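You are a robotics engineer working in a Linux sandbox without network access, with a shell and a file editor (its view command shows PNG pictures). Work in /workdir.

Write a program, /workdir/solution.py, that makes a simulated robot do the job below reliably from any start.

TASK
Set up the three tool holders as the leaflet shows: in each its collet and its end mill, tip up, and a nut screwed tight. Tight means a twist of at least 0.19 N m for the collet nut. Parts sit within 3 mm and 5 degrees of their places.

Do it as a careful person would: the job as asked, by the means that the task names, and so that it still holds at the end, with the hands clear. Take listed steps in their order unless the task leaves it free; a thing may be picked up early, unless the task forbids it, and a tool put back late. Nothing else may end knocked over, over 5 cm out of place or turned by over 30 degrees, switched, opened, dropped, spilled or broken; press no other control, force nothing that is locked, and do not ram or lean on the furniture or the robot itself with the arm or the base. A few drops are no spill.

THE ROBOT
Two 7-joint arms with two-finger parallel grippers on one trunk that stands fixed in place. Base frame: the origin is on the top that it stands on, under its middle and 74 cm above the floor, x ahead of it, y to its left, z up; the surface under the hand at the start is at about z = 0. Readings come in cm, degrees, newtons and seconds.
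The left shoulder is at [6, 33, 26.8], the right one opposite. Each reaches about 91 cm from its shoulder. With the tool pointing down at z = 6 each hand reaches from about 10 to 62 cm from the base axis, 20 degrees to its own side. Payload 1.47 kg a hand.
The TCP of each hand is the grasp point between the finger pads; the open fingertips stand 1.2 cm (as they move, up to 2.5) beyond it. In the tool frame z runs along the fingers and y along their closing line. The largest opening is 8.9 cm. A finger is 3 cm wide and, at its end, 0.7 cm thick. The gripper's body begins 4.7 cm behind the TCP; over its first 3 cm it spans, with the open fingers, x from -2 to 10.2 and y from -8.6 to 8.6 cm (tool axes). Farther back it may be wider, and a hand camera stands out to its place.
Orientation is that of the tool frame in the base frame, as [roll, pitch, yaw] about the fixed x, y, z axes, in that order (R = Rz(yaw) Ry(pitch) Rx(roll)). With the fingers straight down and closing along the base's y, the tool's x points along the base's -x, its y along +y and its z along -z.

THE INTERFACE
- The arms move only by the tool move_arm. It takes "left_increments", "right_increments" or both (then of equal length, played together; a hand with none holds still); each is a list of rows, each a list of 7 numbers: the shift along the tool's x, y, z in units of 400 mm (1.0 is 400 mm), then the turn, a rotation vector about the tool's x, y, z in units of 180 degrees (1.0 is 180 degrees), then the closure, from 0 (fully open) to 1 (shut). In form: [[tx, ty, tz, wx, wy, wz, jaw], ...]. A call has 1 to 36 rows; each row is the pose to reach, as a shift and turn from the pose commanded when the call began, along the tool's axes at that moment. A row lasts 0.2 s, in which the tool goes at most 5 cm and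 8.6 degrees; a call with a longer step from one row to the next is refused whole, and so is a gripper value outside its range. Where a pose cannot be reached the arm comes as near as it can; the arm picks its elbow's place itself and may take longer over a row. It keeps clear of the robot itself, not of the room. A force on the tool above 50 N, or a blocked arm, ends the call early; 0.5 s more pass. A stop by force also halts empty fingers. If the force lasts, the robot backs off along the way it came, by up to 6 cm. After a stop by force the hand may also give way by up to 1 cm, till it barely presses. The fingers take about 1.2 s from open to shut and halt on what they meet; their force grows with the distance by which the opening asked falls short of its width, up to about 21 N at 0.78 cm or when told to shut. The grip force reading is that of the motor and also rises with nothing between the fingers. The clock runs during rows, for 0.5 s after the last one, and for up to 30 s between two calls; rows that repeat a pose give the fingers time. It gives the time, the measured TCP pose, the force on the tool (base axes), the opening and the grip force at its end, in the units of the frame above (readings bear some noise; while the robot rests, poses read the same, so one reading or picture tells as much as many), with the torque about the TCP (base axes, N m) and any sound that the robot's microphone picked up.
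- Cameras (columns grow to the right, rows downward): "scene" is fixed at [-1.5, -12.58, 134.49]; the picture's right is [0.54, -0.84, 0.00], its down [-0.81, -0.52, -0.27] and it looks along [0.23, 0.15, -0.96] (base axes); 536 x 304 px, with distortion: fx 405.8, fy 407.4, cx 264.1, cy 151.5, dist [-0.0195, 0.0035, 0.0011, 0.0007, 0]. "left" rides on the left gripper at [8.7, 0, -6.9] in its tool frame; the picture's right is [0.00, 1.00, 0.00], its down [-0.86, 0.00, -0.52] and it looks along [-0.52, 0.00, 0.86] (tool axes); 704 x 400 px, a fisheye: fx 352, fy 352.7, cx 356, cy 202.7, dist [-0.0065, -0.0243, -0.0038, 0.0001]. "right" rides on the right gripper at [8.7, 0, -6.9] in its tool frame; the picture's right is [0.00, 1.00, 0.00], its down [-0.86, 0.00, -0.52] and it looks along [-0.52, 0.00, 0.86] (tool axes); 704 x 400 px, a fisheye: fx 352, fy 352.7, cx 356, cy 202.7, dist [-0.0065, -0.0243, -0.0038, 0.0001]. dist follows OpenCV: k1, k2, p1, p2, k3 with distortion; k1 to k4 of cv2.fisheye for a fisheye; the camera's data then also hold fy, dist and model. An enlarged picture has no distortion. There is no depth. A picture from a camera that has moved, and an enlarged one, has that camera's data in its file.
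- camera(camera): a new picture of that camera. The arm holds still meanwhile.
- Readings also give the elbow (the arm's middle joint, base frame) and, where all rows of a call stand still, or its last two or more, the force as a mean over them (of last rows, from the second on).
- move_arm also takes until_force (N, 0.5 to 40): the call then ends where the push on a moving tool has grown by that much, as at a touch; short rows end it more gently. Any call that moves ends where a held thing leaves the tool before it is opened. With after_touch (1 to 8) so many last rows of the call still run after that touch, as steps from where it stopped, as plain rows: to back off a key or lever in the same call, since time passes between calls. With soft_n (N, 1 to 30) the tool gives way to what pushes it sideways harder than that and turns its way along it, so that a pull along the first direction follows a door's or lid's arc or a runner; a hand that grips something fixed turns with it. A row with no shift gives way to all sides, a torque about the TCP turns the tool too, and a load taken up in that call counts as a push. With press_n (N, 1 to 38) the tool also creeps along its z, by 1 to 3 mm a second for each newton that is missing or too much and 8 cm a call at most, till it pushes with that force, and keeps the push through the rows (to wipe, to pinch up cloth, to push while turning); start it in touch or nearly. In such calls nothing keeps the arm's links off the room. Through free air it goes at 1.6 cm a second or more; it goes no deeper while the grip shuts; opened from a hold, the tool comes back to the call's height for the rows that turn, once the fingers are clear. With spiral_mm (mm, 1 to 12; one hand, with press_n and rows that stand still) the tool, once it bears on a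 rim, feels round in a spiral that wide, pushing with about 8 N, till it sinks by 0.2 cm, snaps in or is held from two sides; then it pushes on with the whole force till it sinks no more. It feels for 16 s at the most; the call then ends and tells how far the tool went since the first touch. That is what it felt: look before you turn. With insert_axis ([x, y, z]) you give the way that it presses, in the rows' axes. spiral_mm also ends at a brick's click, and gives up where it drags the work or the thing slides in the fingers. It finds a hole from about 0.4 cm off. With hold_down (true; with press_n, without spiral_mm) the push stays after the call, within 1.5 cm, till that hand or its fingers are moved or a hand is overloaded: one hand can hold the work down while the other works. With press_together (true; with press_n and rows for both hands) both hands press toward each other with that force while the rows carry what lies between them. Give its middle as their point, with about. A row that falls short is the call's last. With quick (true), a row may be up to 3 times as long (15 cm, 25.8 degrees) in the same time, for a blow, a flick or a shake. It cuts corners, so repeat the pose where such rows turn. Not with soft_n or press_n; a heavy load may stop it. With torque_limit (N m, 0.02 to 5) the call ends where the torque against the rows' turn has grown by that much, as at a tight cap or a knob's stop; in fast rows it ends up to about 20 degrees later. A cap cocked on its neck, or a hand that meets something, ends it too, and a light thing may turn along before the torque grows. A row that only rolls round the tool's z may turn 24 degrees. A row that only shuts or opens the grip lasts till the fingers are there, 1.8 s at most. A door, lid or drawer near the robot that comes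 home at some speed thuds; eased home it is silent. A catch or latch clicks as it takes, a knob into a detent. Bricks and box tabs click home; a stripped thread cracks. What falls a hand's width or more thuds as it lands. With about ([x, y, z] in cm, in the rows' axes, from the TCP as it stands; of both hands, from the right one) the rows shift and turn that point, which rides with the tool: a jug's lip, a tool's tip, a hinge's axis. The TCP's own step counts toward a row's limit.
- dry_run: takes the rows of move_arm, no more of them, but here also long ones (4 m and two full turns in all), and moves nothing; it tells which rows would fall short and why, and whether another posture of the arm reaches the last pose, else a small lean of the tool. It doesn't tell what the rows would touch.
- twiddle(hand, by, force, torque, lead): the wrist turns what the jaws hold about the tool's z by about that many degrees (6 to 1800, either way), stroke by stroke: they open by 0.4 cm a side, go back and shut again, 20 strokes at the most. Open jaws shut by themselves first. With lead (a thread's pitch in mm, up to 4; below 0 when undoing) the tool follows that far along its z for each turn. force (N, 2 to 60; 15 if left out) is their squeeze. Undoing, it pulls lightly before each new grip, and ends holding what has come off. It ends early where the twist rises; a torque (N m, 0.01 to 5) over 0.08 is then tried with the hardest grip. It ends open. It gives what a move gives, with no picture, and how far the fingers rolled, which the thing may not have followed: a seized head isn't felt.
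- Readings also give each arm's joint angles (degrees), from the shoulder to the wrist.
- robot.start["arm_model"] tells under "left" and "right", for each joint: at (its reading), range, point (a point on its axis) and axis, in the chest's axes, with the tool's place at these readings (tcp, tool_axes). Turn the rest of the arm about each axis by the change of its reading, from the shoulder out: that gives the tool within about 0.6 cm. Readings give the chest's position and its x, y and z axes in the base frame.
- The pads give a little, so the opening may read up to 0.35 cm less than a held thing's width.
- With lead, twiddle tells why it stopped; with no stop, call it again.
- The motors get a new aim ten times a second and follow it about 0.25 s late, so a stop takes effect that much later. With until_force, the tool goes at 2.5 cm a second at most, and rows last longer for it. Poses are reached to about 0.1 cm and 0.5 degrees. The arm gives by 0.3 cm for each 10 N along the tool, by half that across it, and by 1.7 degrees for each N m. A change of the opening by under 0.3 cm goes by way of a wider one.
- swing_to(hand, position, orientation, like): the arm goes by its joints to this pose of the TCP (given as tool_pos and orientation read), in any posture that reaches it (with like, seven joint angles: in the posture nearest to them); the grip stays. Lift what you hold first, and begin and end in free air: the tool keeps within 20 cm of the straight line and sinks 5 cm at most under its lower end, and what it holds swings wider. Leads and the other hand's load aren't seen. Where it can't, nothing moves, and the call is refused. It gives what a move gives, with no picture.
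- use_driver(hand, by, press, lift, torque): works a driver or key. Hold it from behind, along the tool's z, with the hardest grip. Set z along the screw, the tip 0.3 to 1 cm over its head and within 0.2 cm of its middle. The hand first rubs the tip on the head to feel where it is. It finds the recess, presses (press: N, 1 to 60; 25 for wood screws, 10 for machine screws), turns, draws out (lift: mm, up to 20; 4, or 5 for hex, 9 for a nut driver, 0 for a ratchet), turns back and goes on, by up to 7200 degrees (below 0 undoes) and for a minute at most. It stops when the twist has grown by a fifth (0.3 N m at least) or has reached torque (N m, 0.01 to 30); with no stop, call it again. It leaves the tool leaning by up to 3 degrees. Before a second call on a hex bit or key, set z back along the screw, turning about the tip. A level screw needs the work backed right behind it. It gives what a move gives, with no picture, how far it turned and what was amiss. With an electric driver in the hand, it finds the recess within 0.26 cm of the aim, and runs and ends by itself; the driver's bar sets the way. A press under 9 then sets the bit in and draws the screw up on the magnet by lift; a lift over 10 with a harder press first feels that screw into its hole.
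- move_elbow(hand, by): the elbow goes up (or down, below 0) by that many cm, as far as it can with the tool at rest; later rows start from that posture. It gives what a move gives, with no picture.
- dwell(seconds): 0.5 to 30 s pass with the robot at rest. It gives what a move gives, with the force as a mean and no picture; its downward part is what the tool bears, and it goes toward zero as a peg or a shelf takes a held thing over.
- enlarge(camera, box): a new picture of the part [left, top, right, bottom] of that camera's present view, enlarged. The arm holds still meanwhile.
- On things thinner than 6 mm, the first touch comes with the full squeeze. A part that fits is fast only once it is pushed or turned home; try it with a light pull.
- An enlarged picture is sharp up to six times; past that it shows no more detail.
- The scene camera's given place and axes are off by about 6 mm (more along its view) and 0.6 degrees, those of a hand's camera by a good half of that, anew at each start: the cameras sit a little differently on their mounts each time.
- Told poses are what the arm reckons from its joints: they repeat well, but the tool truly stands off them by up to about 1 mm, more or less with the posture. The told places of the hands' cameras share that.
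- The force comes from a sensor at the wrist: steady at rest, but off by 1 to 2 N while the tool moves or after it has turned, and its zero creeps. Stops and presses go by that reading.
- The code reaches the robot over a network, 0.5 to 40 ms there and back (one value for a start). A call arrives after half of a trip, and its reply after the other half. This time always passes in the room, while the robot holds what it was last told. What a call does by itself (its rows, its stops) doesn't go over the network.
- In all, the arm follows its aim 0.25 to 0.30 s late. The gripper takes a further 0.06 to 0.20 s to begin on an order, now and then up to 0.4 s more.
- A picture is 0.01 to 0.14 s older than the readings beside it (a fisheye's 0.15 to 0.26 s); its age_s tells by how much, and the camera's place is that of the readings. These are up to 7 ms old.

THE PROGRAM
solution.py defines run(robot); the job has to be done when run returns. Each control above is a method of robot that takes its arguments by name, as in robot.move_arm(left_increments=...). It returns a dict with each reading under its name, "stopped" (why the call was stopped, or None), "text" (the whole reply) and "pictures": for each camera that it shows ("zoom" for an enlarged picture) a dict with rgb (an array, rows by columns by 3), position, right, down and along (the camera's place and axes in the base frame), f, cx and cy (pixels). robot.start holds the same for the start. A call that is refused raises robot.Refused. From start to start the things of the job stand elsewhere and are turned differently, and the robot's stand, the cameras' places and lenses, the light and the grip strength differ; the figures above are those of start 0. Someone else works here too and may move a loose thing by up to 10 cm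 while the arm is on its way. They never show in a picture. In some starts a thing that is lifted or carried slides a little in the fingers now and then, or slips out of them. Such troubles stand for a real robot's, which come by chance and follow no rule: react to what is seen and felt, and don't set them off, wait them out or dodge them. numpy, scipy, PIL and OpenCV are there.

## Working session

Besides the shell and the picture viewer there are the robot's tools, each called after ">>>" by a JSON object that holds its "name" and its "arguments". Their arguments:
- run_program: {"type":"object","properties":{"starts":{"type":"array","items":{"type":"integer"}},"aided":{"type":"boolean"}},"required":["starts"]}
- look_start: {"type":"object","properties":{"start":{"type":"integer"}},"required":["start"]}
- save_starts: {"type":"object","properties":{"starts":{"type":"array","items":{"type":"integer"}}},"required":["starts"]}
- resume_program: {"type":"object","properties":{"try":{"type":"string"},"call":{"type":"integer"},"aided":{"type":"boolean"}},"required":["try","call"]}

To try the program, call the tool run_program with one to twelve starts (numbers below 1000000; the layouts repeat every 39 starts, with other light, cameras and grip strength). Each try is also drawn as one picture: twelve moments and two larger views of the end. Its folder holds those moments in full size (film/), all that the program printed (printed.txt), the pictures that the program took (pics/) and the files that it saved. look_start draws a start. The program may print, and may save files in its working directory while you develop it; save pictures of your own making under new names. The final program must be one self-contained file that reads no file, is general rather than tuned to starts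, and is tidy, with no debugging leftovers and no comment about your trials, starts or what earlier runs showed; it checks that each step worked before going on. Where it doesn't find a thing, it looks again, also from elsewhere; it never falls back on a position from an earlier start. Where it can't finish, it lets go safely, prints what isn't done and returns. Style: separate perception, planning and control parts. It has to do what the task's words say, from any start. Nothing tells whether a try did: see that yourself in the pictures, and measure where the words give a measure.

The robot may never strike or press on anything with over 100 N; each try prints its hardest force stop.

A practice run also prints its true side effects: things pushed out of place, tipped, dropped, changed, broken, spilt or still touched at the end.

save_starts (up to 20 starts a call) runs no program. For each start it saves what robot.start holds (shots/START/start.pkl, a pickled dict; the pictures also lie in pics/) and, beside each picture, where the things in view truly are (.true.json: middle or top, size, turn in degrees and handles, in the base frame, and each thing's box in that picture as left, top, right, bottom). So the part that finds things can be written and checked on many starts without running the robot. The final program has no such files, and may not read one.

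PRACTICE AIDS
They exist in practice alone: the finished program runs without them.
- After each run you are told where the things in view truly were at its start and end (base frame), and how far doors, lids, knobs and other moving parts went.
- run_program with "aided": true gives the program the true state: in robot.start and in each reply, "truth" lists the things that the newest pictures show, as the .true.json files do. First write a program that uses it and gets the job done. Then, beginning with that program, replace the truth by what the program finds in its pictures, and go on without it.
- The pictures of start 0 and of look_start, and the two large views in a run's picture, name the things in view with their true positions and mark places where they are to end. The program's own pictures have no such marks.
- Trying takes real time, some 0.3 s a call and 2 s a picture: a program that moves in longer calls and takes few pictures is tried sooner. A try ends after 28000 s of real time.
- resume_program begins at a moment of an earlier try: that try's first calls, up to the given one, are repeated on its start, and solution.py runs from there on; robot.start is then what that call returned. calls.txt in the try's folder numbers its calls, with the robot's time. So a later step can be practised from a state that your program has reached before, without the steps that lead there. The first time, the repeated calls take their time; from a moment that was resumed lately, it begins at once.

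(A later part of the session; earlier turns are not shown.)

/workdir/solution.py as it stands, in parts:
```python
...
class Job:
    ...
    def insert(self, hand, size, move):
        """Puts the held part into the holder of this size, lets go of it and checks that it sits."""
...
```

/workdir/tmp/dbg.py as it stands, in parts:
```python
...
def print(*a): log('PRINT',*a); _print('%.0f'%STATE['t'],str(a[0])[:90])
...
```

View /workdir/tmp/o.png

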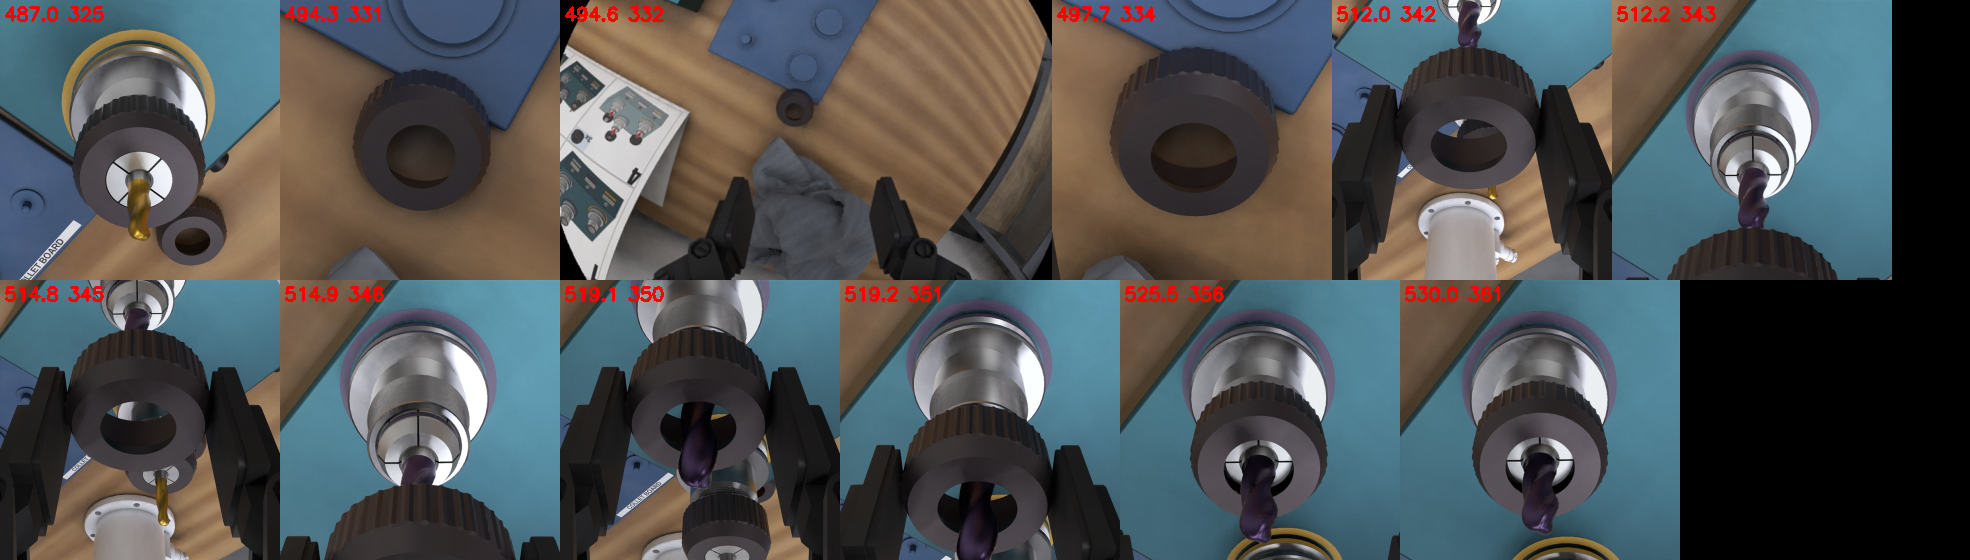

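View /workdir/runs/037_start270/film.png

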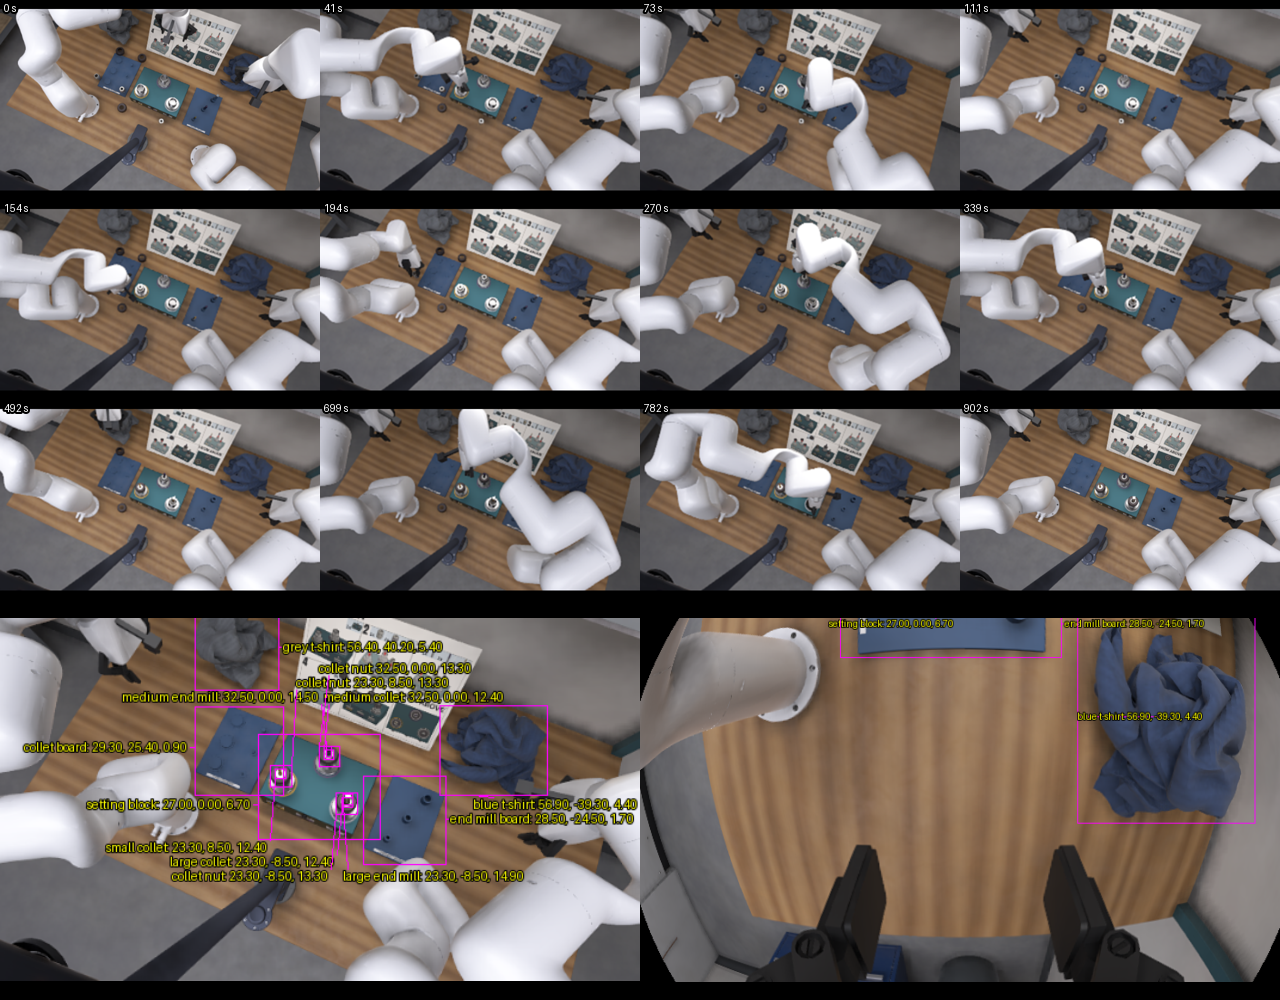

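```bash
cd /workdir; cmp solution.py tmp/solution_037.py && cat src/*.py | cmp - solution.py && echo "identical to the tested build"; wc -l solution.py; awk 'length>120' solution.py | wc -l; grep -nEi "open\(|pickle|imwrite|imread|truth|debug|todo|start [0-9]|trial|earlier run|sleep" solution.py; grep -n "print(" solution.py; sed -n 1,32p solution.py; python -m pyflakes solution.py 2>/dev/null | head; (cd /tmp && python -c "import sys; sys.path.insert(0,'/workdir'); import solution; print(solution.run)")
```

```text
identical to the tested build
2410 solution.py
0
2170:            print(f"{part.kind.name}: {trouble}")
2195:                print(f"{part.kind.name}: {trouble}")
2354:                print(f"nut: {trouble}")
2399:                print(trouble)
2407:        print(f"Giving up: {trouble}")
2410:    print("Not done: " + "; ".join(left) if left else "All three holders are set up and tight.")
"""Sets up three tool holders as the leaflet shows: collets first, then end mills, then nuts, screwed tight.

Perception fits models of the things to the pictures of the hands' cameras. Planning chooses the arm, the grip and
the way. Control carries that out under force guards, and checks each step by sight and by feel.
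"""
import itertools
import math
import warnings
from contextlib import suppress
from dataclasses import dataclass, field, replace
from functools import cached_property

import cv2
import numpy as np
from scipy.optimize import least_squares
from scipy.spatial.transform import Rotation

# ======================================================================================
# Geometry (centimetres; base frame unless a name says otherwise)
# ======================================================================================

UP = np.array([0.0, 0.0, 1.0])


def unit(v):
    v = np.asarray(v, float)
    return v / np.maximum(np.linalg.norm(v, axis=-1, keepdims=True), 1e-12)


def turn(rotation_vector):
    return Rotation.from_rotvec(rotation_vector).as_matrix()

<function run at 0x7f30066fe0c0>
```

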